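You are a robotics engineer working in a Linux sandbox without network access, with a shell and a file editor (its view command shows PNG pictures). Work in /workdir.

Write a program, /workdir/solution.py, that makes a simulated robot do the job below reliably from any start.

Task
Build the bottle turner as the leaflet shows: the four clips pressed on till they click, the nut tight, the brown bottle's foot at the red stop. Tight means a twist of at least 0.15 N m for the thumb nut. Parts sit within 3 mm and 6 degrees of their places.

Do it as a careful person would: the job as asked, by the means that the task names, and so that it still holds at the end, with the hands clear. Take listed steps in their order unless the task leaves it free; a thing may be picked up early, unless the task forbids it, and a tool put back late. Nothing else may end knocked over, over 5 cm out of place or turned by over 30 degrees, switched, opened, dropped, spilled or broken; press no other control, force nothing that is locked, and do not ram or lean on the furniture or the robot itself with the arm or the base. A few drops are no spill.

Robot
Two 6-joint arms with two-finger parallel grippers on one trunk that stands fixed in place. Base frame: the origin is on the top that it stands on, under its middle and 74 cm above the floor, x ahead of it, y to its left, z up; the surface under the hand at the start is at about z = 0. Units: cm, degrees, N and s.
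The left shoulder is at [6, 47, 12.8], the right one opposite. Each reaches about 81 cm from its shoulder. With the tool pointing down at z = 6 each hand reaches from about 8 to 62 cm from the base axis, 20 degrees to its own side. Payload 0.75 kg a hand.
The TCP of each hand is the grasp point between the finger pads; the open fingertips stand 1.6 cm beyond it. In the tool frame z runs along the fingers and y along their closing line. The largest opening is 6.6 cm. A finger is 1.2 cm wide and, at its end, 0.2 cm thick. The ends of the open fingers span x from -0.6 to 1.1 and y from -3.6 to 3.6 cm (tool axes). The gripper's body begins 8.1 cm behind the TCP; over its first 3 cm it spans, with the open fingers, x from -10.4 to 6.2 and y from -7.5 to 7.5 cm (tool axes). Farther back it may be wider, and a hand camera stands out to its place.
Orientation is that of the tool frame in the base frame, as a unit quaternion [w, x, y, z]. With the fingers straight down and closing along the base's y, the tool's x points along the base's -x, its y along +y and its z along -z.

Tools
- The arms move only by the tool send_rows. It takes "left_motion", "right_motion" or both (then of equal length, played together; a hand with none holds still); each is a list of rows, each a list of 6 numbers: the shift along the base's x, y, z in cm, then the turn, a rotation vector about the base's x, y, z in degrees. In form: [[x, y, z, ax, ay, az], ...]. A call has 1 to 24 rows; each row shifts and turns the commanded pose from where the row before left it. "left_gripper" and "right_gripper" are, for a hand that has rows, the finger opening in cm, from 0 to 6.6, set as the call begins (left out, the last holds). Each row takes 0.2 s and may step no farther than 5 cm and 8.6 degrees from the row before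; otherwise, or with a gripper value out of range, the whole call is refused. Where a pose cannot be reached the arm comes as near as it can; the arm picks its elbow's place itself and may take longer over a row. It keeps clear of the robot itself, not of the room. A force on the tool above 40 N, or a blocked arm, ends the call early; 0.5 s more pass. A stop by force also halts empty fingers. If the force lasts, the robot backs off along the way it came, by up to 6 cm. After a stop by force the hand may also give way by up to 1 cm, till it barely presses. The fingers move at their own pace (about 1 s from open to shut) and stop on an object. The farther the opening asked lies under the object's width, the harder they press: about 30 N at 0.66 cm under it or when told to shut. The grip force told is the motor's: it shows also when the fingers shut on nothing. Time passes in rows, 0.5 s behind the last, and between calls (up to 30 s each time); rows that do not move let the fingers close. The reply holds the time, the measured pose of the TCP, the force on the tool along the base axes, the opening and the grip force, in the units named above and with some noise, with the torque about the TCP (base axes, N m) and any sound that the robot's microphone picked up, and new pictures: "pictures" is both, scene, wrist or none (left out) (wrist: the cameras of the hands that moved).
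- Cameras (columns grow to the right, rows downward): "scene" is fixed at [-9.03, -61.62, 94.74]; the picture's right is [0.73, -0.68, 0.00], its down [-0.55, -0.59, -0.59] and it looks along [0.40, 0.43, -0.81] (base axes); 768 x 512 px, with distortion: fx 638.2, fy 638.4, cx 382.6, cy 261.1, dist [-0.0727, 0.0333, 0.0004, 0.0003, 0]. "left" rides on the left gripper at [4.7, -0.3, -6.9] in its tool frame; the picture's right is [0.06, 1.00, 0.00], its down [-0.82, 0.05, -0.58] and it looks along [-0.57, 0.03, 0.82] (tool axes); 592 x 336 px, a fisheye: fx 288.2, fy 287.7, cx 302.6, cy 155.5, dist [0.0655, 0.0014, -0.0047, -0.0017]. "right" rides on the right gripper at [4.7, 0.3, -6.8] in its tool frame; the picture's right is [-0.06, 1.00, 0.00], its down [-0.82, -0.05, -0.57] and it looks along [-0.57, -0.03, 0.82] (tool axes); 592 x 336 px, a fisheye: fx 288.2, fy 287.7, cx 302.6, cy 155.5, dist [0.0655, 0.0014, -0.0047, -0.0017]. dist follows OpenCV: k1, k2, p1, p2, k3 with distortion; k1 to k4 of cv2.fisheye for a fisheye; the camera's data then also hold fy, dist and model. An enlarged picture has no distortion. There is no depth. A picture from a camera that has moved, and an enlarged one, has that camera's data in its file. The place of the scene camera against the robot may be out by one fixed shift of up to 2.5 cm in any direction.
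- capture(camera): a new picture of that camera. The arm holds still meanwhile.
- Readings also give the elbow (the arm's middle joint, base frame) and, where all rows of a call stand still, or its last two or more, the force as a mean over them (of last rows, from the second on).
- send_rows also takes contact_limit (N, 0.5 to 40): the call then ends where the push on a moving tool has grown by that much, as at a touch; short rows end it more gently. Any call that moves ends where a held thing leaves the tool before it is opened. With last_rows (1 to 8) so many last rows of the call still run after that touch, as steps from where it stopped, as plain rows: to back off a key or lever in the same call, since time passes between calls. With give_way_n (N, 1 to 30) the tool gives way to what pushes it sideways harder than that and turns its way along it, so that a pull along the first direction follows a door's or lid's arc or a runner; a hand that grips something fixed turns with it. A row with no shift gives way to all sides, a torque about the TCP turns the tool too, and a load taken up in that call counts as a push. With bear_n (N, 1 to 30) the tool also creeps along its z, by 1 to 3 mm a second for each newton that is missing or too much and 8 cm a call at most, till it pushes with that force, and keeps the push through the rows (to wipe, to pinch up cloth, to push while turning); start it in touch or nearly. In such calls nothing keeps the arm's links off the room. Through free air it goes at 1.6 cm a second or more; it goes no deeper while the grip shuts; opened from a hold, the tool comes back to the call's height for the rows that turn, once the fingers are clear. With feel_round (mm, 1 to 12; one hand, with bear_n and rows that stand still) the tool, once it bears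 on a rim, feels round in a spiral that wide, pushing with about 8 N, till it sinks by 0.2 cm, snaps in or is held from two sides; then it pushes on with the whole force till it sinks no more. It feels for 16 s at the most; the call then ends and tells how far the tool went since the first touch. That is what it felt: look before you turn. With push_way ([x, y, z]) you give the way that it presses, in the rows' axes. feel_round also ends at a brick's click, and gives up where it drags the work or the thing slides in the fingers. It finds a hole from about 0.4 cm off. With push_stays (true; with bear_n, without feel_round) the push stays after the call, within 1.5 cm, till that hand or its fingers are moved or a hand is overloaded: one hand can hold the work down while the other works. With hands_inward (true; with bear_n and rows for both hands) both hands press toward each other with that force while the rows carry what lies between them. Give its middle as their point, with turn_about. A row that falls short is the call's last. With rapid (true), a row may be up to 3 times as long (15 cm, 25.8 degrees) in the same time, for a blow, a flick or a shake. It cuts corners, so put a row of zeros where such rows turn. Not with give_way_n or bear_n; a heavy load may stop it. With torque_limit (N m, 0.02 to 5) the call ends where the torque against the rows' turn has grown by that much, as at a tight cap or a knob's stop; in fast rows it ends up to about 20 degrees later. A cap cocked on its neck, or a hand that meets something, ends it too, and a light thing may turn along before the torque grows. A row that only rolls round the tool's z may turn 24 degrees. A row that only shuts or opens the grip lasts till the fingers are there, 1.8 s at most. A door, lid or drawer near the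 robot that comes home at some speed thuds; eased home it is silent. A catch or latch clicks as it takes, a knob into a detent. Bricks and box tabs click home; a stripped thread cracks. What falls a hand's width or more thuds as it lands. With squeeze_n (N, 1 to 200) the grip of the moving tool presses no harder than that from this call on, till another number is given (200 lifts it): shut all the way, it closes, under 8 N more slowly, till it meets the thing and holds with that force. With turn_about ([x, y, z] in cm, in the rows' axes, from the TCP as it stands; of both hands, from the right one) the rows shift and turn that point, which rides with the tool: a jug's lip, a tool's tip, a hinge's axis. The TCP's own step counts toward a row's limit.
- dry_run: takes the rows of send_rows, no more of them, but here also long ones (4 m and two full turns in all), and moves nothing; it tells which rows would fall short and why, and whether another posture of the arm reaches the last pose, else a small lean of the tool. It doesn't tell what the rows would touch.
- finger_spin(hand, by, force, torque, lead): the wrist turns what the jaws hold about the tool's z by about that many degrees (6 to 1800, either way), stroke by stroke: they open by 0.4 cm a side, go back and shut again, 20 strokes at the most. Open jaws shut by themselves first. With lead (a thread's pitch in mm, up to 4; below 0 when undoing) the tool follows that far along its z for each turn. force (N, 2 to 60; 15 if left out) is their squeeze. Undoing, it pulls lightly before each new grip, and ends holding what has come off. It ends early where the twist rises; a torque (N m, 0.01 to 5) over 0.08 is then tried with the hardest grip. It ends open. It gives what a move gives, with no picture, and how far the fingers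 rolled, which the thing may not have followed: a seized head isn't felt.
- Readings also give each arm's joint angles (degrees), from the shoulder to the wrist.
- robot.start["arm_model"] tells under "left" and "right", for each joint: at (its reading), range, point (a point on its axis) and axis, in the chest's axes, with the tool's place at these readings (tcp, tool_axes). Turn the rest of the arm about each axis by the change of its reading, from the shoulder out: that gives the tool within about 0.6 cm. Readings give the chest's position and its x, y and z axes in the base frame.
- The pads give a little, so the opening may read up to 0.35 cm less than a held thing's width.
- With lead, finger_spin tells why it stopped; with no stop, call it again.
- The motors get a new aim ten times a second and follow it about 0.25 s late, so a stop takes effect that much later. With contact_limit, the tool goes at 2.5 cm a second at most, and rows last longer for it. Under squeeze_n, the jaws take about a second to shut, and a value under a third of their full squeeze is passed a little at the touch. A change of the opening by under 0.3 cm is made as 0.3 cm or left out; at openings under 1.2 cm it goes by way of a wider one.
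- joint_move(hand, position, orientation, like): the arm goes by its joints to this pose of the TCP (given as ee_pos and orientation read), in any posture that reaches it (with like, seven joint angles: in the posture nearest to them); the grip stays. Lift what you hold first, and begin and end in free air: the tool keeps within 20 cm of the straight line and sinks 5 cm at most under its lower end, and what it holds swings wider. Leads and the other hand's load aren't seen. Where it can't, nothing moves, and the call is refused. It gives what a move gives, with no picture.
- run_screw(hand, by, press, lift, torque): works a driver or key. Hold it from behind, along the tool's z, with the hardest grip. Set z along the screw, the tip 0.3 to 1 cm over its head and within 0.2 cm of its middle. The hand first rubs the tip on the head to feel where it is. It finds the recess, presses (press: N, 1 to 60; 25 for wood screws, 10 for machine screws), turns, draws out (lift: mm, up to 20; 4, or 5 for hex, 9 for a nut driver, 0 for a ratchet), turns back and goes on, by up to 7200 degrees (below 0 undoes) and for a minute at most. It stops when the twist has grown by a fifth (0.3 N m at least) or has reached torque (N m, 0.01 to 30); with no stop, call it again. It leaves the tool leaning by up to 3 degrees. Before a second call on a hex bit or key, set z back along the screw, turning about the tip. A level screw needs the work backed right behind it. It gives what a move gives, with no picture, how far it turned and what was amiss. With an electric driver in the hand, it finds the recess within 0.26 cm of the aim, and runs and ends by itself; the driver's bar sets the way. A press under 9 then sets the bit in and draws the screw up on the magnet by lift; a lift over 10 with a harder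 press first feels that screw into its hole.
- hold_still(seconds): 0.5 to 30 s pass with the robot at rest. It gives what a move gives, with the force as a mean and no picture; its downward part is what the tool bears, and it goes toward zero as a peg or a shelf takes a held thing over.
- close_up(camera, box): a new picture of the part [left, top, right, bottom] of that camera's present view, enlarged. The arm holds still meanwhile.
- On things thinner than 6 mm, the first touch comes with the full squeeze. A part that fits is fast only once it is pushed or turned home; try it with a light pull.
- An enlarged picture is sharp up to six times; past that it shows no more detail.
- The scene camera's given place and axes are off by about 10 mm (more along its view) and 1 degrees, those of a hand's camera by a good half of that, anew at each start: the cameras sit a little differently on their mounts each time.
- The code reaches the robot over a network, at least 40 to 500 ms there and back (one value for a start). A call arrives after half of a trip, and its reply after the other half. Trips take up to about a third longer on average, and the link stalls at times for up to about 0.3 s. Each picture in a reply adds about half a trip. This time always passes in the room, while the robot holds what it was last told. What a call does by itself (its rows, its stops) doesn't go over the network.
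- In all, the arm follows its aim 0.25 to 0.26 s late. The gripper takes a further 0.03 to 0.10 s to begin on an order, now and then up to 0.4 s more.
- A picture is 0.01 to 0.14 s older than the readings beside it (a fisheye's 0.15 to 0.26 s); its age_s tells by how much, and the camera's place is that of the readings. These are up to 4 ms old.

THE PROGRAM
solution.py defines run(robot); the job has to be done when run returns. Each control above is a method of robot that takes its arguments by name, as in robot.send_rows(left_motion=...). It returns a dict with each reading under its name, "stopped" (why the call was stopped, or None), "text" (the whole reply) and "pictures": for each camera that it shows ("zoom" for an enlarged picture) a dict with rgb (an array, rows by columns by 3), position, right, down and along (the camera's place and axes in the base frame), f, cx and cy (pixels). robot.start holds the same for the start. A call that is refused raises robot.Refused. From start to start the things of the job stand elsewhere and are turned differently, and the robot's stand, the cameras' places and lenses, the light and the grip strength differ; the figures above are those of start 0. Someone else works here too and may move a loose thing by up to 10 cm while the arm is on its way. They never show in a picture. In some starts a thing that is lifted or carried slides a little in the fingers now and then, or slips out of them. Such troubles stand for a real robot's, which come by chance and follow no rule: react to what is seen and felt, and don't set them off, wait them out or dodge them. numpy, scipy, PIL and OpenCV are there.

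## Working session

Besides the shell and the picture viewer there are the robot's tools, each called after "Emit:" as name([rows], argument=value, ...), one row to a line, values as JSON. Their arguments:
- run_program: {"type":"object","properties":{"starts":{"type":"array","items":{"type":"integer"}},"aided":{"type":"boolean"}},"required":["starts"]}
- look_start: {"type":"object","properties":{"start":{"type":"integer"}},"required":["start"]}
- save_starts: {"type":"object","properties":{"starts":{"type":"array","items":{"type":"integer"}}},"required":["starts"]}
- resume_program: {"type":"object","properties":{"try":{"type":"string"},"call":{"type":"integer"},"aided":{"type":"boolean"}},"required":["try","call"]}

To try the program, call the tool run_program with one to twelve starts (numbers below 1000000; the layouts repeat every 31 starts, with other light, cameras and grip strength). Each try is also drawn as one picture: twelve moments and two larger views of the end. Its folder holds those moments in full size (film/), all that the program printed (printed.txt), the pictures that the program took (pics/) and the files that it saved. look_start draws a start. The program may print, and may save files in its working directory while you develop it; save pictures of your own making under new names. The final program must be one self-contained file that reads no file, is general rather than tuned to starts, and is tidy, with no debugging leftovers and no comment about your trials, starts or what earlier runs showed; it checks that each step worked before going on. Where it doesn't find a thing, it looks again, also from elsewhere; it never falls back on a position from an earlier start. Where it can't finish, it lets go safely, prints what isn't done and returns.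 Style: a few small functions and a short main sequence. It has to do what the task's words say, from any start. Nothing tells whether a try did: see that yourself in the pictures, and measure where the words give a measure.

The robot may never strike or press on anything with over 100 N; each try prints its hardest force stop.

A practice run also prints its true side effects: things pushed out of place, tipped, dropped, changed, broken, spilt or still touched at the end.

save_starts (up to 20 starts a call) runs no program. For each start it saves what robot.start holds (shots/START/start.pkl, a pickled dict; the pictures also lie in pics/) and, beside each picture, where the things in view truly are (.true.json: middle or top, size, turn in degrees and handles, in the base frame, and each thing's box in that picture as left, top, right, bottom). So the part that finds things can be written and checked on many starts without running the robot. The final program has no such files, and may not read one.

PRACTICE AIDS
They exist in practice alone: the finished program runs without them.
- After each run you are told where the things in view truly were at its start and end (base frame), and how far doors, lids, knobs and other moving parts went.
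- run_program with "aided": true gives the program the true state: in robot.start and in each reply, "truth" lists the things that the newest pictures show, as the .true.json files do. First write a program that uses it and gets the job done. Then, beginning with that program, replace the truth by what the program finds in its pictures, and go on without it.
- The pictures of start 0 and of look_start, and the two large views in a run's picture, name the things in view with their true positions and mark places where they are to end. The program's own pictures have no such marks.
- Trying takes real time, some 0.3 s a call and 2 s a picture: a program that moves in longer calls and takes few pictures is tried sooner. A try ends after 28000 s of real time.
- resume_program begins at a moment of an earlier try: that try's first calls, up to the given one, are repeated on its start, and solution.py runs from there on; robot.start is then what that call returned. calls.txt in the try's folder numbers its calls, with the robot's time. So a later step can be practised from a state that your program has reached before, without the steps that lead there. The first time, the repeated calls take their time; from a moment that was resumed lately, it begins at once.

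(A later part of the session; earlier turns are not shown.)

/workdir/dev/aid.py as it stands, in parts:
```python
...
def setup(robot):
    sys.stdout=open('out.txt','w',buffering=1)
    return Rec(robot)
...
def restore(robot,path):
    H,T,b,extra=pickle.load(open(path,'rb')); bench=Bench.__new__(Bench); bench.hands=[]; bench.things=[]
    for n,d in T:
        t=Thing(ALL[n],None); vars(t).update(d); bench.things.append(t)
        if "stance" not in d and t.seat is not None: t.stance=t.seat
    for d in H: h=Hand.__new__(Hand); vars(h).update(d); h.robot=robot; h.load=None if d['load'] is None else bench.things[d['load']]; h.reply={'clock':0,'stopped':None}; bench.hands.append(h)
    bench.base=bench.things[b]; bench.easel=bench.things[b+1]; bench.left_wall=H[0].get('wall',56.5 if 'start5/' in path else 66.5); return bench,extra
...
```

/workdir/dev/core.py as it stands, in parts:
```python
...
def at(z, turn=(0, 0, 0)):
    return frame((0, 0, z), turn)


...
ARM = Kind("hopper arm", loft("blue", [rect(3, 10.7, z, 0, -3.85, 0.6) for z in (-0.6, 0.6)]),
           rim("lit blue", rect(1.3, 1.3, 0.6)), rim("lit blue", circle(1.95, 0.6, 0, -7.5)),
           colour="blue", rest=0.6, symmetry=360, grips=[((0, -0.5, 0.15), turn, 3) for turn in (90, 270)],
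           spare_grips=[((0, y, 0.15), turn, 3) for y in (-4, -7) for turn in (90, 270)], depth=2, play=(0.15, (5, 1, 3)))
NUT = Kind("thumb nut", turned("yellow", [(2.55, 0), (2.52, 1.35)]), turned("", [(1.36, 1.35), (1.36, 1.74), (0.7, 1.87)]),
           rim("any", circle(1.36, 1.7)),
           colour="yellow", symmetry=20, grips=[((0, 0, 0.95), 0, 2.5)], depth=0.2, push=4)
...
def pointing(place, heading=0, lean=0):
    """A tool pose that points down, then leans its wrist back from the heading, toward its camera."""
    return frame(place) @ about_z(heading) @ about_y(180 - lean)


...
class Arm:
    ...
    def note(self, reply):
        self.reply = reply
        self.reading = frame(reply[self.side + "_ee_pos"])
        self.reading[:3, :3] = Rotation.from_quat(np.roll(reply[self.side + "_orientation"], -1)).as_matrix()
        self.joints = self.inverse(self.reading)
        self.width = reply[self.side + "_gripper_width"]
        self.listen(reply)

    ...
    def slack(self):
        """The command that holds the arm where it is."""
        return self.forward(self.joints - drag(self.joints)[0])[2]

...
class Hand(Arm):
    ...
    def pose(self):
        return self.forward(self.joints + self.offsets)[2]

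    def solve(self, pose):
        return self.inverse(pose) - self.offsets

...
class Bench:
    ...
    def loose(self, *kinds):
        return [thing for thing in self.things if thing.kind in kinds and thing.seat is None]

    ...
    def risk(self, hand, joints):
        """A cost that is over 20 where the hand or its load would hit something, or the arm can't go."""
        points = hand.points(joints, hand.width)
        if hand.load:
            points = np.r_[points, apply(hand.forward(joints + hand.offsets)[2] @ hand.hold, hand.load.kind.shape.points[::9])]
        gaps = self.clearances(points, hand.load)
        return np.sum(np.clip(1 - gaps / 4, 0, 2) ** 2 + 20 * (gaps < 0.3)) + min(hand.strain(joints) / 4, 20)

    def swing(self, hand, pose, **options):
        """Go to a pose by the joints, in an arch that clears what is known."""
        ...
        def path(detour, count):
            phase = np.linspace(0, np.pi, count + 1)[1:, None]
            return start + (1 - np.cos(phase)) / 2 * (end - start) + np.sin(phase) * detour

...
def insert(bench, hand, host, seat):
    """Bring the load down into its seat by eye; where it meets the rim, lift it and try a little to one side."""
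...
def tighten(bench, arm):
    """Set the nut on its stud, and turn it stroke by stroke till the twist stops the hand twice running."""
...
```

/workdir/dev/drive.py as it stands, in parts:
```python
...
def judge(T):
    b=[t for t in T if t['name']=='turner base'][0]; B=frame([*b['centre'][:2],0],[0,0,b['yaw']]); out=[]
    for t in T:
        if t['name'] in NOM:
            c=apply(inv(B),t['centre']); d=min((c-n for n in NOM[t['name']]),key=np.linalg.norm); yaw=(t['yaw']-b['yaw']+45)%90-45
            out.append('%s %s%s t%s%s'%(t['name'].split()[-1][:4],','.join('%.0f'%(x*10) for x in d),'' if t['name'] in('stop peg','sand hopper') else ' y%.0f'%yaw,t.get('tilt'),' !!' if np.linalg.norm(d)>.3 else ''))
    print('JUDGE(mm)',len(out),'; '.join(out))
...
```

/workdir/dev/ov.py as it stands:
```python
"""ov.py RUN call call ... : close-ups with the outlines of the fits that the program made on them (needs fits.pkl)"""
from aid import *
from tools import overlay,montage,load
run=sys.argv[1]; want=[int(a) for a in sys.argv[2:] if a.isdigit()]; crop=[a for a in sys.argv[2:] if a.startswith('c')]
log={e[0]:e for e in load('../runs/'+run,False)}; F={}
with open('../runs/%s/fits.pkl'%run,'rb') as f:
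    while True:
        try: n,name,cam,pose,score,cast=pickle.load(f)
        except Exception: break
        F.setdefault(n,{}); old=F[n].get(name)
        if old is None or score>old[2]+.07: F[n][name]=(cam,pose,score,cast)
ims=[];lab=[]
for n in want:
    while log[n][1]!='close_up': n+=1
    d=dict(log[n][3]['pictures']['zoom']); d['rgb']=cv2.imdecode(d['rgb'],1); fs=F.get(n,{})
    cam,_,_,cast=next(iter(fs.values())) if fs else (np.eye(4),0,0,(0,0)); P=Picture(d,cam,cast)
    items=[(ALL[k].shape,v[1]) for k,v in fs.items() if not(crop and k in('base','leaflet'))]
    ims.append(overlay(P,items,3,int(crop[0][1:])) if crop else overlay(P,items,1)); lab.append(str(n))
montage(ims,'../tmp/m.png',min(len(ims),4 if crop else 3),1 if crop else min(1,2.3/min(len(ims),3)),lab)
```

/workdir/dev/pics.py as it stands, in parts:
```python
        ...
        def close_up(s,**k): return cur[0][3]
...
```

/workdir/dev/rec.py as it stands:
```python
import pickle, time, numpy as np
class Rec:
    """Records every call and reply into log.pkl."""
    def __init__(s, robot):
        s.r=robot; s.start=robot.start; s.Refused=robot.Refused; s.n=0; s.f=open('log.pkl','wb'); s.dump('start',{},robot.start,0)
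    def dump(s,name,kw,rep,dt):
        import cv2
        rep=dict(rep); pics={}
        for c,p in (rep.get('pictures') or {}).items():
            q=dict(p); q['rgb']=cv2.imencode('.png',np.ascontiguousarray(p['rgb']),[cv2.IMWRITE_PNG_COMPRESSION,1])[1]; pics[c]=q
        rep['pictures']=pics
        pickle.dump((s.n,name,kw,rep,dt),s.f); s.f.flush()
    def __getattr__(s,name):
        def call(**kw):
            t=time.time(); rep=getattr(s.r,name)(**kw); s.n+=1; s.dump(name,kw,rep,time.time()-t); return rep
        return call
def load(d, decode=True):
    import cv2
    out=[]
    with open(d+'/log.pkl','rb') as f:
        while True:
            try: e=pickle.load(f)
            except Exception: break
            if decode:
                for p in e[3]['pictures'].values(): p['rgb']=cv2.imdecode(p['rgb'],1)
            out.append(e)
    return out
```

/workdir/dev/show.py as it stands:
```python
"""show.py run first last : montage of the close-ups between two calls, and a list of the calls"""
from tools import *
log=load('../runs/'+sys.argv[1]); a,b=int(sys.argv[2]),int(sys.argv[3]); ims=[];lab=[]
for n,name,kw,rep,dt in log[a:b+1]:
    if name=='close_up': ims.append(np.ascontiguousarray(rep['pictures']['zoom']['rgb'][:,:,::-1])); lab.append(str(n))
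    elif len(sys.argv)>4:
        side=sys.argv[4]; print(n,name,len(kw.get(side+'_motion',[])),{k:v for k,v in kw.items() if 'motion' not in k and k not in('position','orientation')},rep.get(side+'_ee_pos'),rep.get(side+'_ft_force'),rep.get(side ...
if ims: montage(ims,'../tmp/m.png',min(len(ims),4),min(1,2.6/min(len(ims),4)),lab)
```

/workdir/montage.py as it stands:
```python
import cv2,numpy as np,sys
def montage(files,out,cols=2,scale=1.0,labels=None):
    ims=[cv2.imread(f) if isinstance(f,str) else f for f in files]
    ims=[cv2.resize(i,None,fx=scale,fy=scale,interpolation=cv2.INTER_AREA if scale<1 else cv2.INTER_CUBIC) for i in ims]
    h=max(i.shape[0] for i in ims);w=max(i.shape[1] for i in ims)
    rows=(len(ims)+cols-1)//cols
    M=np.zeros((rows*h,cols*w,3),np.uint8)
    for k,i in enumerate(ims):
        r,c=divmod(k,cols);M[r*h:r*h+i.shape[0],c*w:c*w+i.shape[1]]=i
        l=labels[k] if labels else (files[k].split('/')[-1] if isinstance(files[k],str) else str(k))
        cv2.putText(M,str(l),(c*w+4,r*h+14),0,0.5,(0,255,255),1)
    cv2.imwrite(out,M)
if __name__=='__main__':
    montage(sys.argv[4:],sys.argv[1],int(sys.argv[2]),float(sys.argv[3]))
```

View /workdir/tmp/m.png

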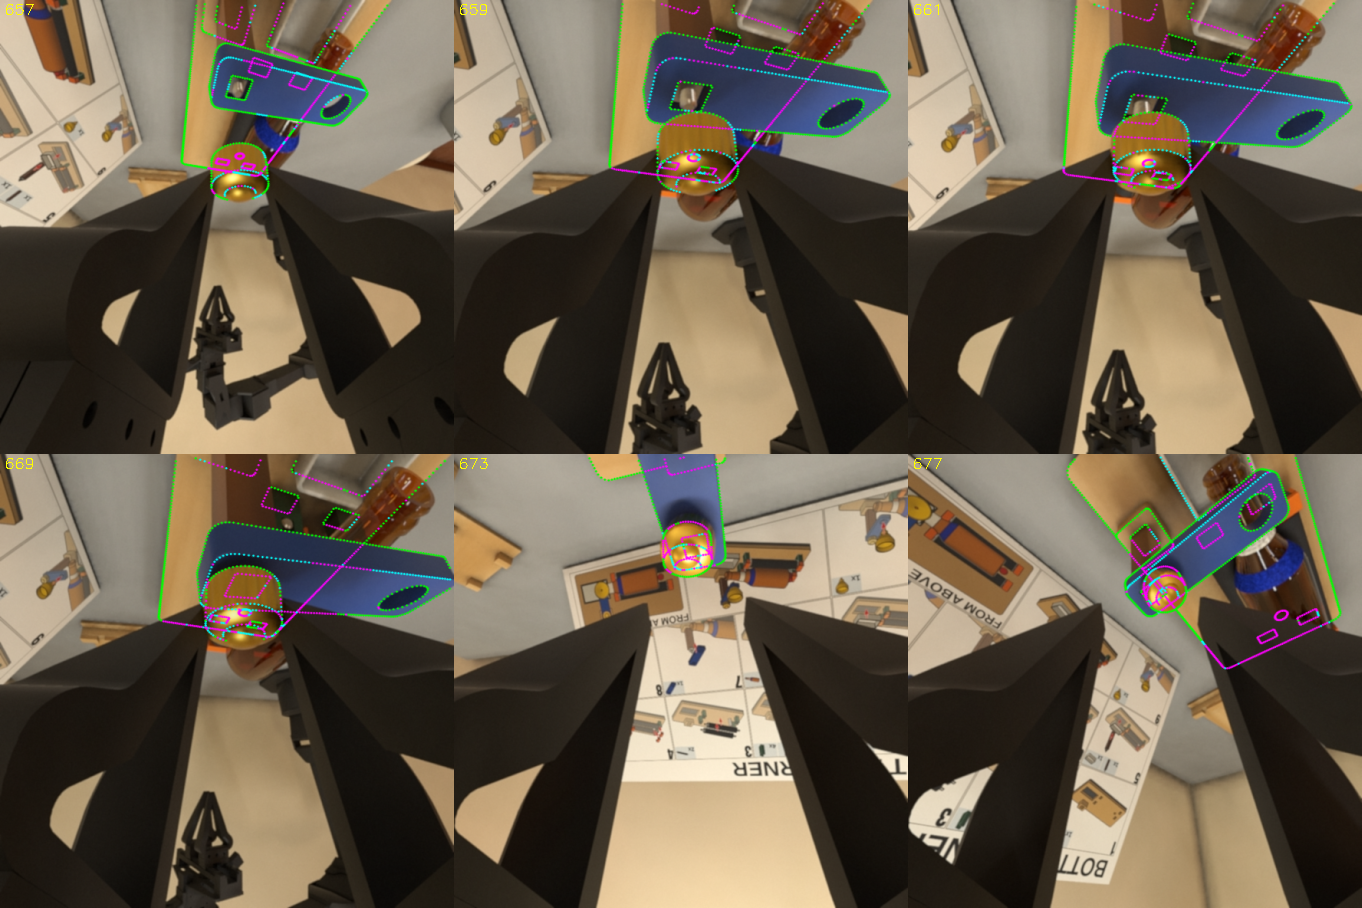

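```bash
cd /workdir/dev; cat tools.py | head -60; python3 - <<'E'
from tools import *
log={e[0]:e for e in load('../runs/038_start79',False)}
ims=[]
for n,(x,y) in ((673,(305,120)),(677,(330,175))):
    im=cv2.imdecode(log[n][3]['pictures']['zoom']['rgb'],1); print(im.shape)
    ims.append(cv2.resize(im[max(y-90,0):y+90,x-90:x+90],None,fx=4,fy=4,interpolation=cv2.INTER_CUBIC))
cv2.imwrite('../tmp/m.png',np.hstack(ims))
E
```

```text
import sys; sys.path.insert(0,'/workdir')
import core, vis, numpy as np, cv2
from core import *
from rec import load
from montage import montage
from col import white
np.set_printoptions(precision=2,suppress=True,linewidth=200)
def tw(T): return gap(np.eye(4),T)
def campose(p): return from_axes([p['right'],p['down'],p['along']],p['position'])
def zooms(d):
    log=load(d); st=log[0][3]; cast={c:white(vis.Picture(st['pictures'][c]))[[0,2]] for c in ('left','right','scene')}
    out=[];last=st
    for n,name,kw,rep,dt in log:
        if 'left_ee_pos' in rep: last=rep
        if name=='close_up':
            p=rep['pictures']['zoom']; P=Picture(p,campose(p),cast[kw['camera']]); P.data=p; P.side=kw['camera']; P.r=last; P.n=n; out.append(P)
    return st,out
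def overlay(P,items,scale=1,crop=False):
    im=cv2.resize(np.ascontiguousarray(P.data['rgb'][:,:,::-1]),None,fx=scale,fy=scale,interpolation=cv2.INTER_CUBIC); allu=[]
    for it in items:
        o=Outline(P,it[0],it[1],it[2] if len(it)>2 else ())
        if not len(o.pixels): continue
        off,cl=o.offsets(P,3); allu.append(o.pixels)
        for p,f,c in zip(o.pixels,off,cl):
            col=(0,255,0) if c>.7 and abs(f)<1.5 else (255,255,0) if c>.3 and abs(f)<1.5 else (255,0,255)
            cv2.circle(im,tuple(int(round(((v+.5)*scale-.5)*16)) for v in p),14,col,-1,cv2.LINE_AA,4)
    if crop and allu:
        u=np.concatenate(allu)*scale; c=(u.min(0)+u.max(0))/2; h=(u.max(0)-u.min(0)).max()/2*1.2+10
        im=cv2.warpAffine(im,np.array([[1,0,h-c[0]],[0,1,h-c[1]]])*crop/2/h,(crop,crop),flags=cv2.INTER_AREA)
    return im
def old(pieces):
    s=vis.Shape()
    for c,e,so in pieces: s.E.append(e); s.solids+=so; s.tags+=[(c,int(not so))]*len(e)
    return s
def param_fit(make,par,free,obs,rounds=(8,6,4,3,3),psig=.3):
    """obs: list of dict(P,T,guess,cov,arg,key); poses shared by key. Gauss-Newton over parameters and poses."""
    keys=sorted({o['key'] for o in obs}); par0=dict(par); n=len(free); pose={o['key']:o['T'] for o in obs}; first={o['key']:o for o in obs}
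    for reach in rounds:
        cache={}; rows=[]
        for o in obs:
            a=o.get('arg')
            if a not in cache: cache[a]=[make(par,a)]+[make({**par,f:par[f]+1e-4},a) for f in free]
            S=cache[a]; T=pose[o['key']]; ol=Outline(o['P'],S[0],T,o.get('covers',()))
            if len(ol.pixels)<8: continue
            off,cl=ol.offsets(o['P'],reach); J=np.zeros((len(off),n+6*len(keys))); k=keys.index(o['key']); J[:,n+6*k:n+6*k+6]=ol.slope
            for j,s in enumerate(S[1:]):
                if s.points.shape==S[0].points.shape: J[:,j]=(ol.slope[:,:3]*(s.points-S[0].points)[ol.index]).sum(1)*1e4
            rows.append((J,off,cl*ol.length/max(ol.length.sum(),100)*80))
        J,off,w=(np.concatenate(x) for x in zip(*rows)); H0=np.zeros((J.shape[1],)*2); d=np.zeros(J.shape[1]); H0[:n,:n]=np.eye(n)/psig**2; d[:n]=[par[f]-par0[f] for f in free]
        for k,key in enumerate(keys): sl=slice(n+6*k,n+6*k+6); H0[sl,sl]=np.linalg.inv(first[key]['cov']); d[sl]=tw(inv(first[key]['guess'])@pose[key])
        x=np.zeros(J.shape[1])
        for sc in np.maximum(reach*np.array([.7,.35,.2,.1]),.6):
            pull=J.T*w/(1+((off-J@x)/sc)**2); C=np.linalg.inv(H0+pull@J); x=C@(pull@off-H0@d)
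        for j,f in enumerate(free): par[f]+=x[j]
        for k,key in enumerate(keys): pose[key]=pose[key]@frame(x[n+6*k:n+6*k+3],x[n+6*k+3:n+6*k+6])
    for o in obs: o['T']=pose[o['key']]
    print('median res %.2f'%np.median(abs(off-J@x)[w>0]),{f:'%.3f+-%.3f'%(par[f],C[j,j]**.5) for j,f in enumerate(free)})
def pinhole(p,f=220,size=592):
    V=vis.Picture(p); g=np.stack(np.meshgrid(np.arange(size),np.arange(size)),-1); X=np.dstack([(g-[size/2,size*.35])/f,np.ones((size,size))])
    u=V.project(apply(V.T,X)).astype(np.float32); return dict(p,rgb=cv2.remap(V.rgb,u[...,0],u[...,1],cv2.INTER_CUBIC,borderMode=cv2.BORDER_REPLICATE),f=f,cx=size/2,cy=size*.35)
(592, 592, 3)
(592, 592, 3)
```

```bash
cd /workdir; grep -n "SAVED\|Setback\|==\|JUDGE" runs/038_start76/out.txt | sed -n 25,80p | cut -c1-220
```

```text
258:== take clip left cost 1.9 lean -6 2.9 4.5 [16.94 17.03  0.  ] 461.9 279
265:== insert clip effort 1.5 288
291:== SAVED 306 10 press 499.3 380.6
292:== press left cost 2.1 lean 18 306
302:== SAVED 321 11 mount 527.5 380.6
303:== take clip left cost 2.1 lean 12 2.9 4.5 [33.96 24.6   0.  ] 527.5 321
310:== insert clip effort 1.7 330
360:Setback: the clip didn't stay in its place.
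361:== take clip left cost 3.0 lean -12 2.9 4.5 [25.56 43.48  0.  ] 589.1 366
368:== insert clip effort 2.3 376
507:== set down clip [16.  0.  0.]
512:Setback: the clip didn't go in.
513:== take clip left cost 2.7 lean -6 2.9 4.5 [16.  0.  0.] 725.3 475
520:== insert clip effort 2.0 486
671:== set down clip [16.  0.  0.]
678:Setback: the clip didn't go in.
679:== take clip left cost 2.7 lean -6 2.9 4.5 [16.  0.  0.] 888.1 597
686:== insert clip effort 2.4 606
837:== set down clip [16.  0.  0.]
844:Setback: the clip didn't go in.
845:== take clip left cost 2.7 lean -6 2.9 4.5 [16.  0.  0.] 1045.5 717
852:== insert clip effort 2.3 726
987:== set down clip [16.  0.  0.]
993:Setback: the clip didn't go in.
994:== take clip left cost 2.7 lean -6 2.9 4.5 [16.  0.  0.] 1172.0 821
1001:== insert clip effort 2.2 830
1153:== set down clip [16.  0.  0.]
1160:Setback: the clip didn't go in.
1161:== take clip left cost 2.7 lean -6 2.9 4.5 [16.  0.  0.] 1329.5 944
1168:== insert clip effort 2.2 953
1318:== set down clip [16.  0.  0.]
1325:Setback: the clip didn't go in.
1326:== take clip left cost 2.7 lean -6 2.9 4.5 [16.  0.  0.] 1484.2 1062
1333:== insert clip effort 2.4 1071
1468:== set down clip [16.  0.  0.]
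1475:Setback: the clip didn't go in.
1477:JUDGE(mm) 15 bloc -0,0,0 y0 t0; bloc 1,0,0 y0 t0; bloc 1,0,0 y0 t0; bloc 1,0,0 y0 t0; roll 1,-0,0 y0 t11; roll 2,0,0 y0 t11; bott 249,356,-50 y23 t0 !!; peg 0,-0,0 t0; post 255,120,-7 y27 t0 !!; arm 250,27,-128 y-5 
```

View /workdir/tmp/m.png

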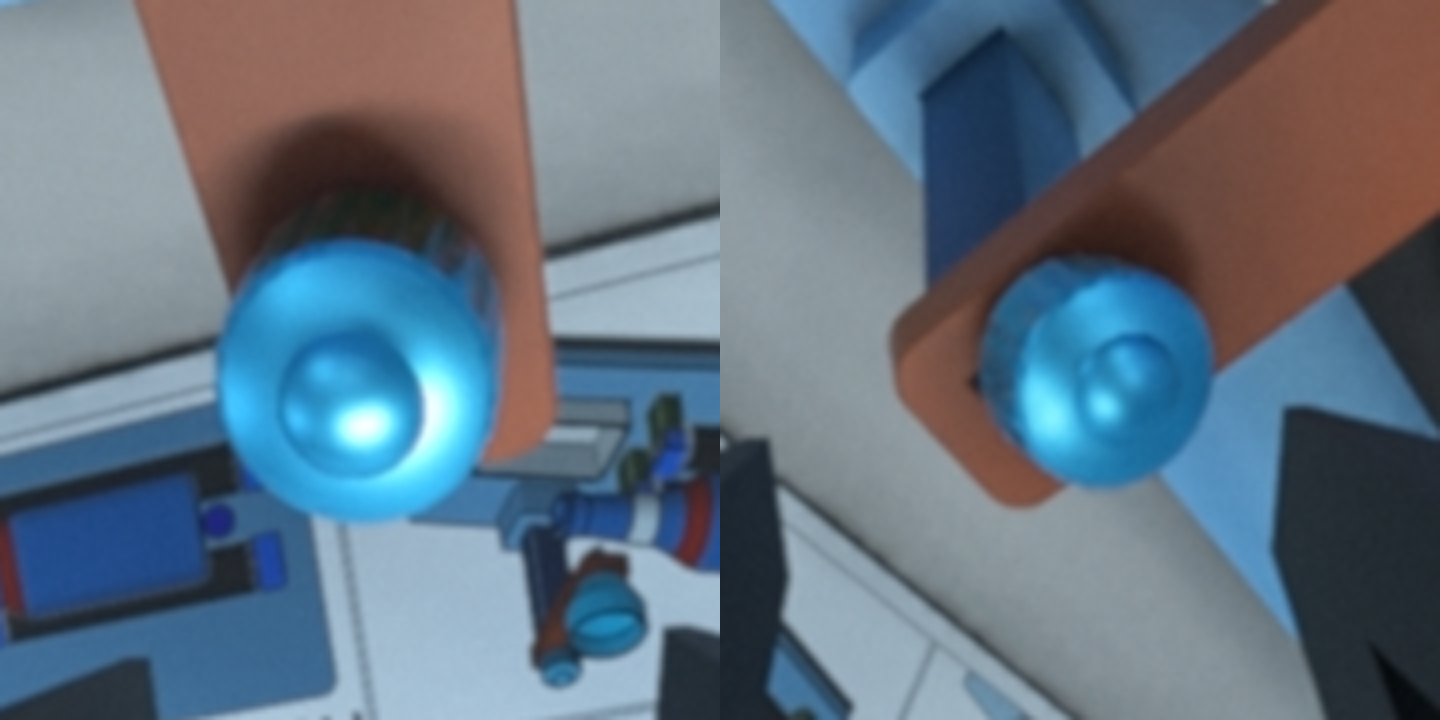

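```bash
cd /workdir; for r in runs/036* runs/037* runs/038*; do echo $r; awk '/== insert thumb nut/{f=1} /== tighten/{f=0} f' $r/out.txt | grep -E "^in |^final|stroke|sink" | head -12 | sed -E 's/ +/ /g; s/\[ /[/g; s/\b0\././g' | cut -c1-130 | tail -5; done
```

```text
runs/036_start25
final .83 .56 106 [-.44 -.46 -.24 13.79 -.57 -.31]
 sink 0 [.06 .06 .28 .03 .13 .02] [11.6, -22.2, 5.1] 
 sink 0 [.07 .04 .12 -.14 .14 .23] [8.1, -15.9, 2.5] 
 sink 0 [.06 .05 .12 -.37 .02 .2 ] [12.2, -20.9, 5.3] 
 sink 4 [.09 .01 .07 -.47 -.07 .07] [-9.0, 17.0, 4.0] 
runs/036_start4
 sink 0 [.01 -.24 . -.33 -.1 -.2 ] [4.9, 4.0, -1.3] 
 sink 4 [.02 -.19 -.01 -.47 -.16 .04] [15.8, 14.3, 8.0] 
in [.1 -.03 -.1 -1.01 .11 -.01]
 stroke [-.08 -.46 .04 -.67 .44 -60.22] -.07 2.39 
final .55 .61 218 [-.04 . -.05 .55 .03 -.27]
runs/036_start42
 sink 0 [-.25 .01 -.02 .29 .69 .08] [6.3, 3.9, 9.6] 
 sink 4 [-.24 .03 -.04 .2 .71 .21] [6.5, 4.8, 18.2] 
in [-.07 .01 -.01 .04 .22 .33]
 stroke [-.15 .08 .3 -.63 .14 -59.88] -.04 2.34 
final .92 .82 195 [-.02 .04 -.05 1.1 .1 .02]
runs/036_start5
 sink 0 [-.01 .06 . -.19 -.07 .09] [-.6, -.3, 4.0] 
 sink 4 [.05 -.04 -.05 -.45 -.29 .11] [7.0, 5.9, 16.2] 
in [-.05 .02 -.02 -.46 -.92 .13]
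 stroke [.12 -. .29 .18 -.55 -59.83] -.04 2.32 
final .62 .63 208 [.03 . .02 .85 -.33 -.18]
runs/036_start52
 sink 0 [-.03 -.09 .1 -.11 .05 -.06] [14.4, 11.8, 4.1] 
 sink 4 [-.04 -.06 .09 -.36 -. -.07] [13.6, 11.4, 6.8] 
in [.01 .01 -.04 -.59 -1.56 -.07]
 stroke [.15 -.13 .21 .26 -.56 -60.05] -.02 2.32 
final .63 .66 237 [-.12 -.2 .26 2. .06 .32]
runs/036_start9
runs/037_start52
runs/038_start62
 sink 0 [-.13 .15 -.08 .15 .36 .03] [1.1, .9, 9.3] 
 sink 4 [-.17 .15 -.1 .18 .47 .03] [2.2, 1.7, 12.5] 
in [-.05 -.01 -.03 .5 -1.11 -.07]
 stroke [-.2 .07 .2 -.21 .05 -59.76] .02 2.41 
final 1.00 .86 214 [-.05 .01 -.08 -.03 .02 .02]
runs/038_start70
 sink 0 [.17 -.13 -.04 -.62 -.73 -.22] [3.0, 2.1, 9.3] 
 sink 4 [.13 -.16 -.05 -.52 -.48 -.14] [6.4, 7.3, 11.6] 
in [.07 -.03 -.07 -.14 -.58 .17]
 stroke [.05 -.25 -.01 -.27 -.19 -59.86] -.11 2.4 
final .60 .64 221 [-.01 .01 -.01 .34 -.3 .12]
runs/038_start72
 sink 0 [.07 .07 .02 . .11 -.02] [13.4, 14.2, 5.9] 
 sink 4 [.04 .01 .01 .25 .06 .33] [9.8, 11.3, 5.8] 
in [.01 -.02 -. .25 .55 1.18]
 stroke [-.07 -.01 .35 -.34 .43 -.68] -.01 2.34 
final .96 .78 161 [-.03 .11 -.21 4.65 1.74 .02]
runs/038_start74
 sink 0 [.1 -.06 -.07 -.24 -.8 -.1 ] [10.8, 9.0, 14.5] 
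 sink 4 [-.01 .04 -.05 -.32 -.27 .1 ] [-7.6, -8.6, 2.1] 
in [.08 -.01 -.06 -.64 .37 .06]
 stroke [-.08 -.23 .04 -.01 -.09 -59.71] -.07 2.38 
final .67 .67 226 [-.05 -.08 .01 1.01 .2 .27]
runs/038_start76
runs/038_start77
 sink 0 [.03 -.02 -.1 -.34 -.35 -.04] [7.2, 7.1, 15.3] 
 sink 4 [-.02 .03 -.11 -.17 -.2 .04] [5.1, 5.7, 13.1] 
in [.03 -.01 . -.33 -.89 -.36]
 stroke [-.01 -.08 .26 .29 -.29 -59.84] -.06 2.38 
final .64 .65 226 [-.08 -.07 .08 .29 -.22 .08]
runs/038_start79
 sink 4 [-.08 -.1 -.26 -.08 -.4 -.32] [-5.2, -5.5, 4.8] 
in [.03 -.07 -.35 .08 .13 -.28]
 stroke [.07 -.21 .16 .29 -.35 -60.06] -.03 2.31 
final .66 .43 134 [.44 -.26 -.83 -4.21 .38 -.31]
final .70 .40 105 [.08 -.88 -.51 6.38 .31 -.25]
runs/038_start80
 sink 0 [. -.07 -.01 -.59 -.27 .01] [13.5, 13.8, 5.5] 
 sink 4 [-. -.07 -.03 -.44 -.2 -.22] [-8.0, -10.3, 1.4] 
in [.01 -.02 -.05 -.7 -.87 .42]
 stroke [.11 -.07 .1 .13 -.48 -60.14] .06 2.33 
final .62 .65 202 [-.02 -.05 .07 1.38 -.03 -.12]
runs/038_start82
 sink 0 [.09 -.11 -.03 -.3 -.37 -.21] [8.9, 7.9, 7.6] 
 sink 4 [.04 -.13 -.12 -.48 -.5 -.2 ] [-7.3, -6.2, 3.4] 
in [.06 -.03 -.15 -.33 -.76 -1.3 ]
 stroke [.05 -.24 .05 .13 -.08 -59.95] -.00 2.33 
final .62 .67 234 [.04 .06 -.04 .28 -.26 -.07]
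runs/038_start84
 sink 0 [.19 .02 -.31 -.03 -.53 -.09] [6.2, -11.3, 8.3] 
 sink 4 [.14 .14 -.32 -.31 -.6 .1 ] [5.9, -8.7, 14.2] 
in [.27 .03 -.32 -.3 1.31 .07]
 stroke [-.01 -.12 -.04 .04 . -60.52] .05 2.43 
final .80 .72 216 [.01 -.01 -.1 .4 .1 -.27]
runs/038_start86
 sink 0 [.02 -.02 -.02 -.05 -.11 .09] [11.3, 9.1, 5.8] 
 sink 4 [.02 -.03 -.05 -.38 -.24 -.09] [9.1, 8.6, 12.5] 
in [.08 -.03 -.11 -.82 -.87 .23]
 stroke [-.04 -.26 .15 -.03 -.12 -59.8 ] -.10 2.31 
final .61 .64 224 [-.03 .06 -.04 .98 .13 -.07]
runs/038_start88
 sink 0 [-.04 -.03 .11 -.44 -.07 .12] [15.6, 16.2, 4.8] 
 sink 4 [-.11 .02 .05 -.35 -.17 -.02] [-6.0, -6.0, 3.5] 
in [-.01 .02 -.06 -.97 -.52 .66]
 stroke [.04 -.16 .18 .06 -.48 -59.9 ] -.00 2.42 
final .58 .65 240 [.06 -.07 .01 1.77 -.35 -.11]
```

```bash
cd /workdir; sed -n 310,361p runs/038_start76/out.txt | sed -E 's/ +/ /g; s/\[ /[/g; s/\b0\././g' | cut -c1-170; cd dev; python3 ov.py 038_start76 344 350 356 358 361 364 378 384 390
```

```text
== insert clip effort 1.7 330
held .52 .56 385 [.1 -.02 -.28 .32 -6.67 -.06] [-.02 -.06 -.02 -1.46 .8 -.02]
base .84 .82 .53 .04 [.02 .13 .39 -.79 .16 -.14]
host .62 .64 164 .02 [.05 -.01 .05 -.53 2.07 .14]
 hover [-.03 -. 3.05 .07 .02 -.02]
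held .57 .56 410 [-.01 .01 -.01 -.19 -.79 -.14] 
base .86 .85 .48 .03 [-.04 .02 .36 -.71 .17 -.03]
host .63 .63 178 .02 [.04 -. .05 -.51 1.65 .14]
 hover [-.05 -.01 2.17 .01 -.01 .23]
held .58 .55 403 [.01 . -.01 -.35 .08 -.3 ] 
base .90 .87 .45 .03 [-. .02 .31 -.63 .12 .06]
host .65 .63 186 .02 [.04 -. .07 -.52 1.62 -.02]
 hover [-.04 .03 1.54 -.12 .12 .37]
 settle 0 [-.04 -.02 .01]
 sink 0 [.1 .03 1.22 . -.34 -.11] [2.3, -1.4, 4.3] 
 sink 0 [.11 .09 .92 .06 -.25 -.06] [2.6, -1.8, 4.5] 
 sink 0 [.05 .15 .72 .28 -.12 -.12] [-1.5, -.3, 5.3] 
 sink 0 [.07 .12 .7 .19 -.06 -.13] [.8, -.7, 8.1] 
 sink 4 [.14 .07 .67 .22 -.22 -.06] [-2.3, 1.3, 11.5] 
 sink 0 [.16 .07 .67 .16 -.32 -.06] [-.8, -.6, 9.9] 
 sink 4 [.2 .07 .65 .25 -.38 -.06] [-4.5, 1.1, 11.7] 
held .54 .57 394 [-.03 .02 .03 -.35 -.88 -.2 ] 
base .95 .95 .40 .03 [-.02 -.06 .15 -.3 .19 -.02]
host .65 .63 134 .01 [. .03 .06 -.01 1.8 .07]
in [.13 .07 .6 .62 -1.3 -.04]
 hover [.03 .12 2.92 .01 -.2 -.16]
held .59 .59 354 [-.01 -.02 .02 .19 -.16 .1 ] 
base .82 .80 .49 .03 [.05 .02 .35 -.7 .11 . ]
host .64 .60 178 .02 [.03 . .08 -.28 1.32 -.19]
 hover [-.04 .03 2.34 -.04 .13 .06]
held .58 .57 361 [.01 -. -.01 -.07 .32 .01] 
base .92 .89 .45 .03 [-.03 -.02 .38 -.74 .17 -.01]
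host .66 .60 171 .02 [.03 . .07 -.34 1.37 -.13]
 hover [.04 .11 1.56 .24 .13 -.11]
 settle 0 [-.08 .08 -.01]
 sink 0 [.01 .03 1.26 .08 .09 -.12] [2.6, -1.0, 5.1] 
 sink 0 [-.01 -.04 .89 .24 .12 -.13] [1.8, -1.9, 5.2] 
 sink 0 [.06 -.04 .59 -.11 -.2 .12] [-4.0, 3.4, 2.2] 
 sink 0 [.06 .03 .36 .15 -.23 -.3 ] [2.2, -1.0, 4.0] 
 sink 0 [.05 -.01 .07 -.21 -.15 . ] [1.6, -2.6, 5.1] 
held .56 .54 360 [-.01 . -. -.1 -.6 -.08] 
base .81 .79 .44 .03 [.06 .07 .33 -.69 .19 .08]
host .58 .68 94 .01 [.08 .01 .02 -.1 3.25 -.1 ]
in [-.01 -.01 .16 -.1 -.76 -.03]
base .97 .96 .56 .03 [-.14 -.23 .35 -.56 .22 -.16]
host .04 .39 36 .06 [-.01 . . -. -.18 .02]
final .75 .61 246 [-.33 -.02 -.07 -.22 -.26 .45]
base .90 .93 .12 .06 [.07 .1 .14 -.07 .01 -.12]
host .00 .00 0 .10 [. . . . . .]
final .99 .77 222 [-.4 -.01 -.17 -.43 -.27 .58]
Setback: the clip didn't stay in its place.
== take clip left cost 3.0 lean -12 2.9 4.5 [25.56 43.48 . ] 589.1 366
```

View /workdir/tmp/m.png

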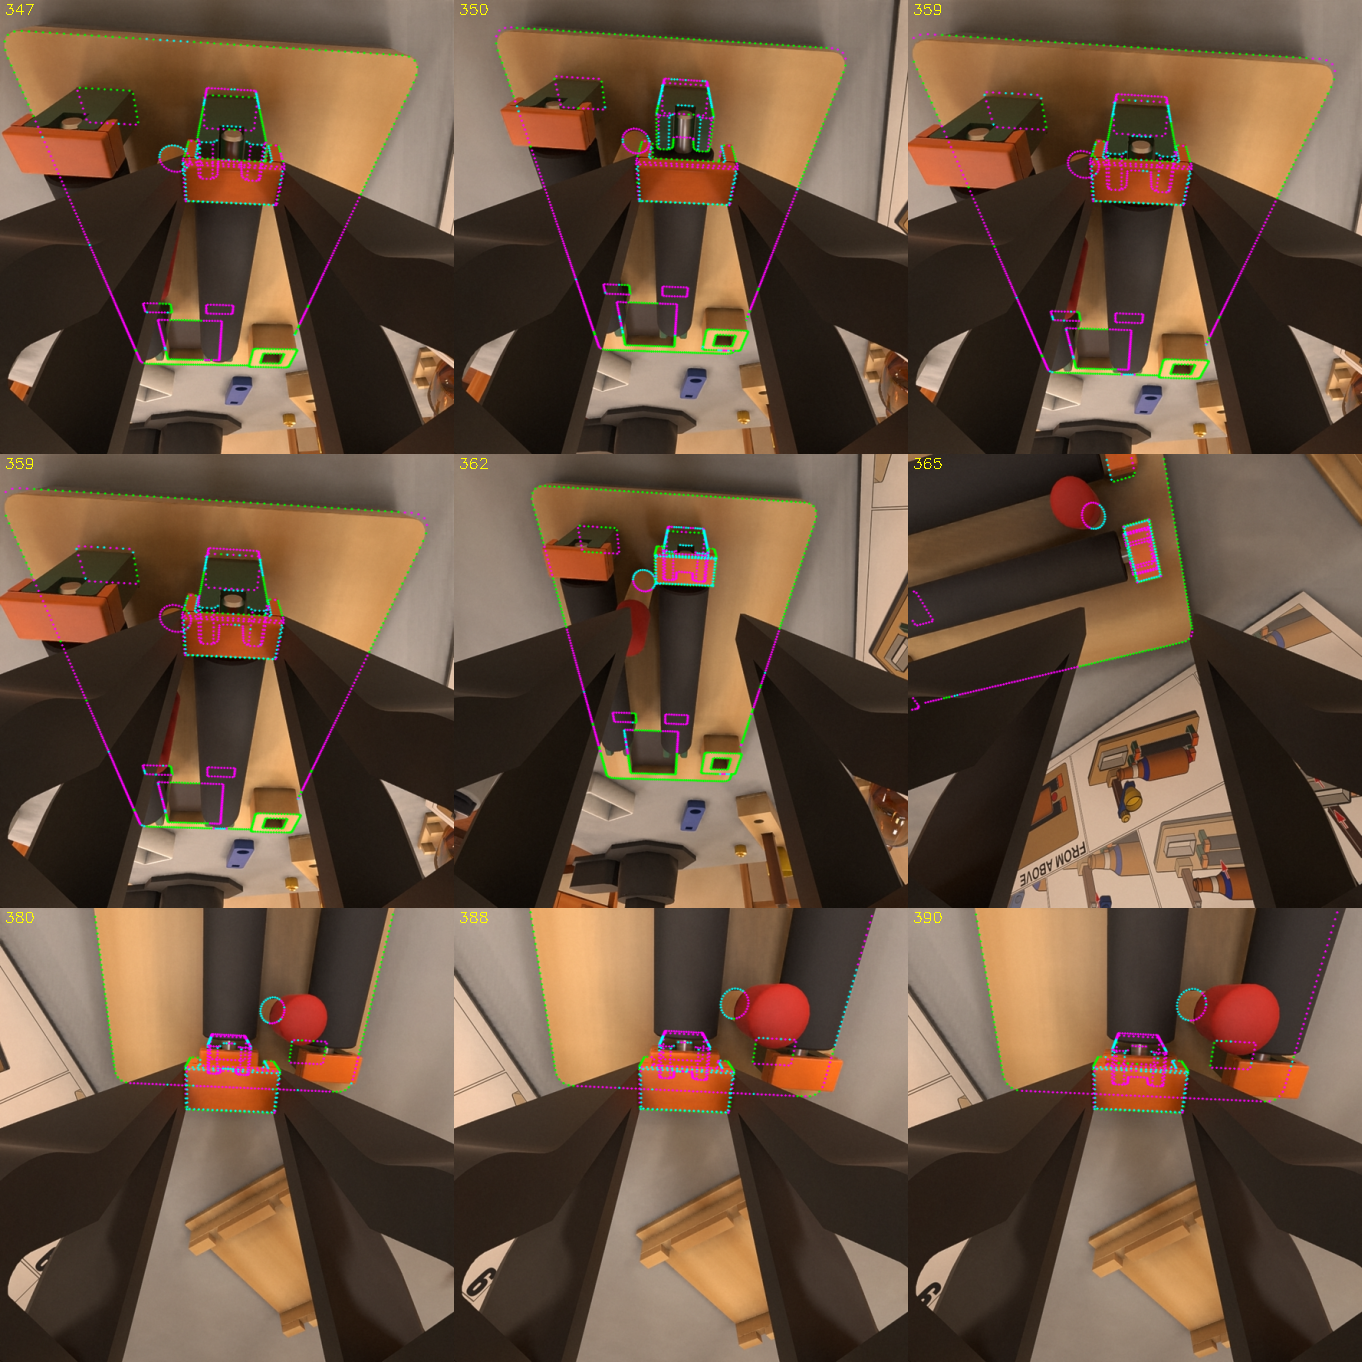

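```bash
cd /workdir; cat dev/aid.py; cat > solution.py <<'E'
import sys; sys.path.insert(0,'/workdir/dev')
from drive import *
def run(robot):
    robot=setup(robot); bench,done=restore(robot,'/workdir/runs/038_start79/state_643.pkl'); robot.n=677
    r=robot.hold_still(seconds=.5)
    for h in bench.hands: h.note(r); h.command=h.slack()
    arm=[t for t in bench.things if t.kind is ARM][0]; nut=bench.loose(NUT)[0]
    nut.seat=nut.stance=arm.seat@at(1.15); nut.pose=bench.base.pose@nut.seat
    hand=bench.hands[1]
    for hd,lean in ((60,40),(110,50),(20,50)):
        p=pointing(nut.pose[:3,3],hd,lean)@at(-5)
        if bench.risk(hand,hand.solve(p))<20:
            bench.swing(hand,p,width=6.6); robot.close_up(camera='right',box=[220,40,400,220])
    try: tighten(bench,arm)
    except Setback as e: print(e)
    robot.close_up(camera='right',box=[220,40,400,220])
    judge(robot.capture(camera='scene')['truth'])
E
```

```text
import sys; sys.path[:0]=['/workdir/dev','/workdir']
from rec import Rec
import core
from core import *
np.set_printoptions(precision=2,suppress=True,linewidth=220)
KINDS={'stop peg':PEG,'bearing block':BLOCK,'roller':ROLLER,'bearing clip':CLIP,'hopper post':POST,'catch pan':PAN,'small brown bottle':BOTTLE,'hopper arm':ARM,'sand hopper':HOPPER}
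def tw(T): return gap(np.eye(4),T)
def setup(robot):
    sys.stdout=open('out.txt','w',buffering=1)
    return Rec(robot)
def from_truth(bench,T):
    b=[t for t in T if t['name']=='turner base'][0]; B=frame([*b['centre'][:2],0],[0,0,b['yaw']]); C=bench.base.pose@inv(B); print('world shift',tw(C))
    for t in T:
        if t['name'] in KINDS: k=KINDS[t['name']]; bench.add(k,C@frame([*t['centre'][:2],0],[0,0,t['yaw']])@k.rests[0])
def of(bench,kind): return [t for t in bench.things if t.kind is kind]
def compare(bench,T):
    b=[t for t in T if t['name']=='turner base'][0]; B=frame([*b['centre'][:2],0],[0,0,b['yaw']]); C=bench.base.pose@inv(B); print('world shift',tw(C))
    for t in T:
        if t['name'] in KINDS:
            k=KINDS[t['name']]; G=C@frame([*t['centre'][:2],0],[0,0,t['yaw']])@k.rests[0]
            ds=[gap(G,th.pose) for th in of(bench,k) if th.pose is not None]; print('  ',t['name'],min(ds,key=lambda d:np.linalg.norm(d[:2]))[[0,1,5]] if ds else None)

import pickle,os,glob
ALL={k.name:k for k in vars(core).values() if isinstance(k,Kind)}; ALL.update({k.name+'/s':k.support for k in list(ALL.values()) if k.support})
NAME={id(k):n for n,k in ALL.items()}
def save(bench,robot,tag,extra=None):
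    H=[{k:v for k,v in vars(h).items() if k not in('robot','reply','load')} for h in bench.hands]
    for d,h in zip(H,bench.hands): d['load']=bench.things.index(h.load) if h.load else None
    T=[(NAME[id(t.kind)],{k:v for k,v in vars(t).items() if k!='kind'}) for t in bench.things]
    H[0]['wall']=bench.left_wall; pickle.dump((H,T,bench.things.index(bench.base),extra),open('state_%d.pkl'%robot.n,'wb')); print('== SAVED',robot.n,tag,bench.hands[0].reply['clock'],bench.hands[1].reply['clock'])
def restore(robot,path):
    H,T,b,extra=pickle.load(open(path,'rb')); bench=Bench.__new__(Bench); bench.hands=[]; bench.things=[]
    for n,d in T:
        t=Thing(ALL[n],None); vars(t).update(d); bench.things.append(t)
        if "stance" not in d and t.seat is not None: t.stance=t.seat
    for d in H: h=Hand.__new__(Hand); vars(h).update(d); h.robot=robot; h.load=None if d['load'] is None else bench.things[d['load']]; h.reply={'clock':0,'stopped':None}; bench.hands.append(h)
    bench.base=bench.things[b]; bench.easel=bench.things[b+1]; bench.left_wall=H[0].get('wall',56.5 if 'start5/' in path else 66.5); return bench,extra
def truth_rel(h,name):
    T=h.robot.capture(camera='scene')['truth']; b=[t for t in T if t['name']=='turner base']
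    for t in T:
        if t['name']==name and b:
            B=frame([*b[0]['centre'][:2],0],[0,0,b[0]['yaw']]); c=apply(inv(B),t['centre'])
            if abs(c[0])<17 and abs(c[1])<9: print('   TRUE',name,c,t['yaw']-b[0]['yaw'],t['tilt'],t['foot_top_z'])
```

Emit:
resume_program(try="038_start79", call=677, aided=true)

```text
start 79: the program ran to its end; ended at 1066 s after 19 calls; force stops 0; side effects: none; picture: runs/039_start79/film.png
truly, at the start (base frame, cm): turner base middle [33.5, 7.7, 2.3], turned -90.0 degrees; bearing block middle [32.1, 50.1, 2.5], turned -121.0 degrees; bearing block middle [32.8, 42.5, 2.5], turned -119.0 degrees; bearing block middle [30.3, 33.4, 2.5], turned -75.0 degrees; bearing block middle [28.4, 28.5, 2.5], turned -60.0 degrees; roller middle [42.2, 39.3, 2.3], turned -83.0 degrees; roller middle [48.5, 40.1, 2.3], turned -83.0 degrees; small brown bottle middle [48.2, -34.1, 3.7], turned -70.0 degrees; stop peg middle [35.6, -23.3, 4.7], turned 79.0 degrees; hopper post middle [34.4, -29.8, 7.2], turned -101.0 degrees; hopper arm middle [18.3, -32.1, 0.6], turned -175.0 degrees; sand hopper middle [32.9, -37.5, 3.7], turned 79.0 degrees; catch pan middle [13.9, -9.8, 1.5], turned -113.0 degrees; bearing clip middle [31.0, 36.9, 0.7], turned -97.0 degrees; bearing clip middle [19.0, 39.1, 0.7], turned -120.0 degrees; bearing clip middle [18.4, 27.1, 0.7], turned -89.0 degrees
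truly, at the end (base frame, cm): turner base middle [33.5, 7.7, 2.3], turned -90.0 degrees; bearing block middle [28.9, 21.1, 3.7], turned -91.0 degrees; bearing block middle [34.2, 21.1, 3.7], turned -90.0 degrees; bearing block middle [28.7, 4.4, 3.8], turned -91.0 degrees; bearing block middle [34.1, 4.3, 3.7], turned -90.0 degrees; roller middle [34.2, 12.6, 5.4], turned -90.0 degrees; roller middle [28.7, 12.6, 5.4], turned -91.0 degrees; small brown bottle middle [31.4, 7.9, 8.7], turned -90.0 degrees; stop peg middle [31.6, 18.8, 5.4], turned 170.0 degrees; hopper post middle [38.8, -0.1, 7.9], turned -90.0 degrees; hopper arm middle [34.9, -0.1, 13.0], turned -90.0 degrees; sand hopper middle [32.9, -37.5, 3.7], turned 79.0 degrees; catch pan middle [31.4, -2.2, 2.7], turned -90.0 degrees; bearing clip middle [28.6, 4.4, 6.1], turned -91.0 degrees; bearing clip middle [34.1, 4.3, 6.0], turned 90.0 degrees; bearing clip middle [28.9, 21.1, 6.0], turned -91.0 degrees
```

```bash
cd /workdir; sed -E 's/ +/ /g; s/\[ /[/g; s/\b0\././g' runs/039_start79/out.txt | cut -c1-200; cd dev; python3 show.py 039_start79 0 30
```

```text
== tighten cost 1.1 lean 29 688
base 1.00 1.00 .13 .19 [.38 .07 .04 .05 -.19 .2 ]
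host .92 .92 57 .11 [.11 -.11 .01 .39 -.03 .39]
the hand was held up on its way
JUDGE(mm) 15 bloc -0,-0,0 y-1 t1; bloc 0,1,0 y0 t0; bloc -1,-2,1 y-1 t3; bloc 0,0,0 y0 t1; roll 1,1,0 y0 t3; roll 1,-2,0 y-1 t9; bott -2,-1,0 y0 t1; peg -1,1,0 t0; post 0,-2,0 y0 t1; arm 0,-3,-4 y0 t7
```

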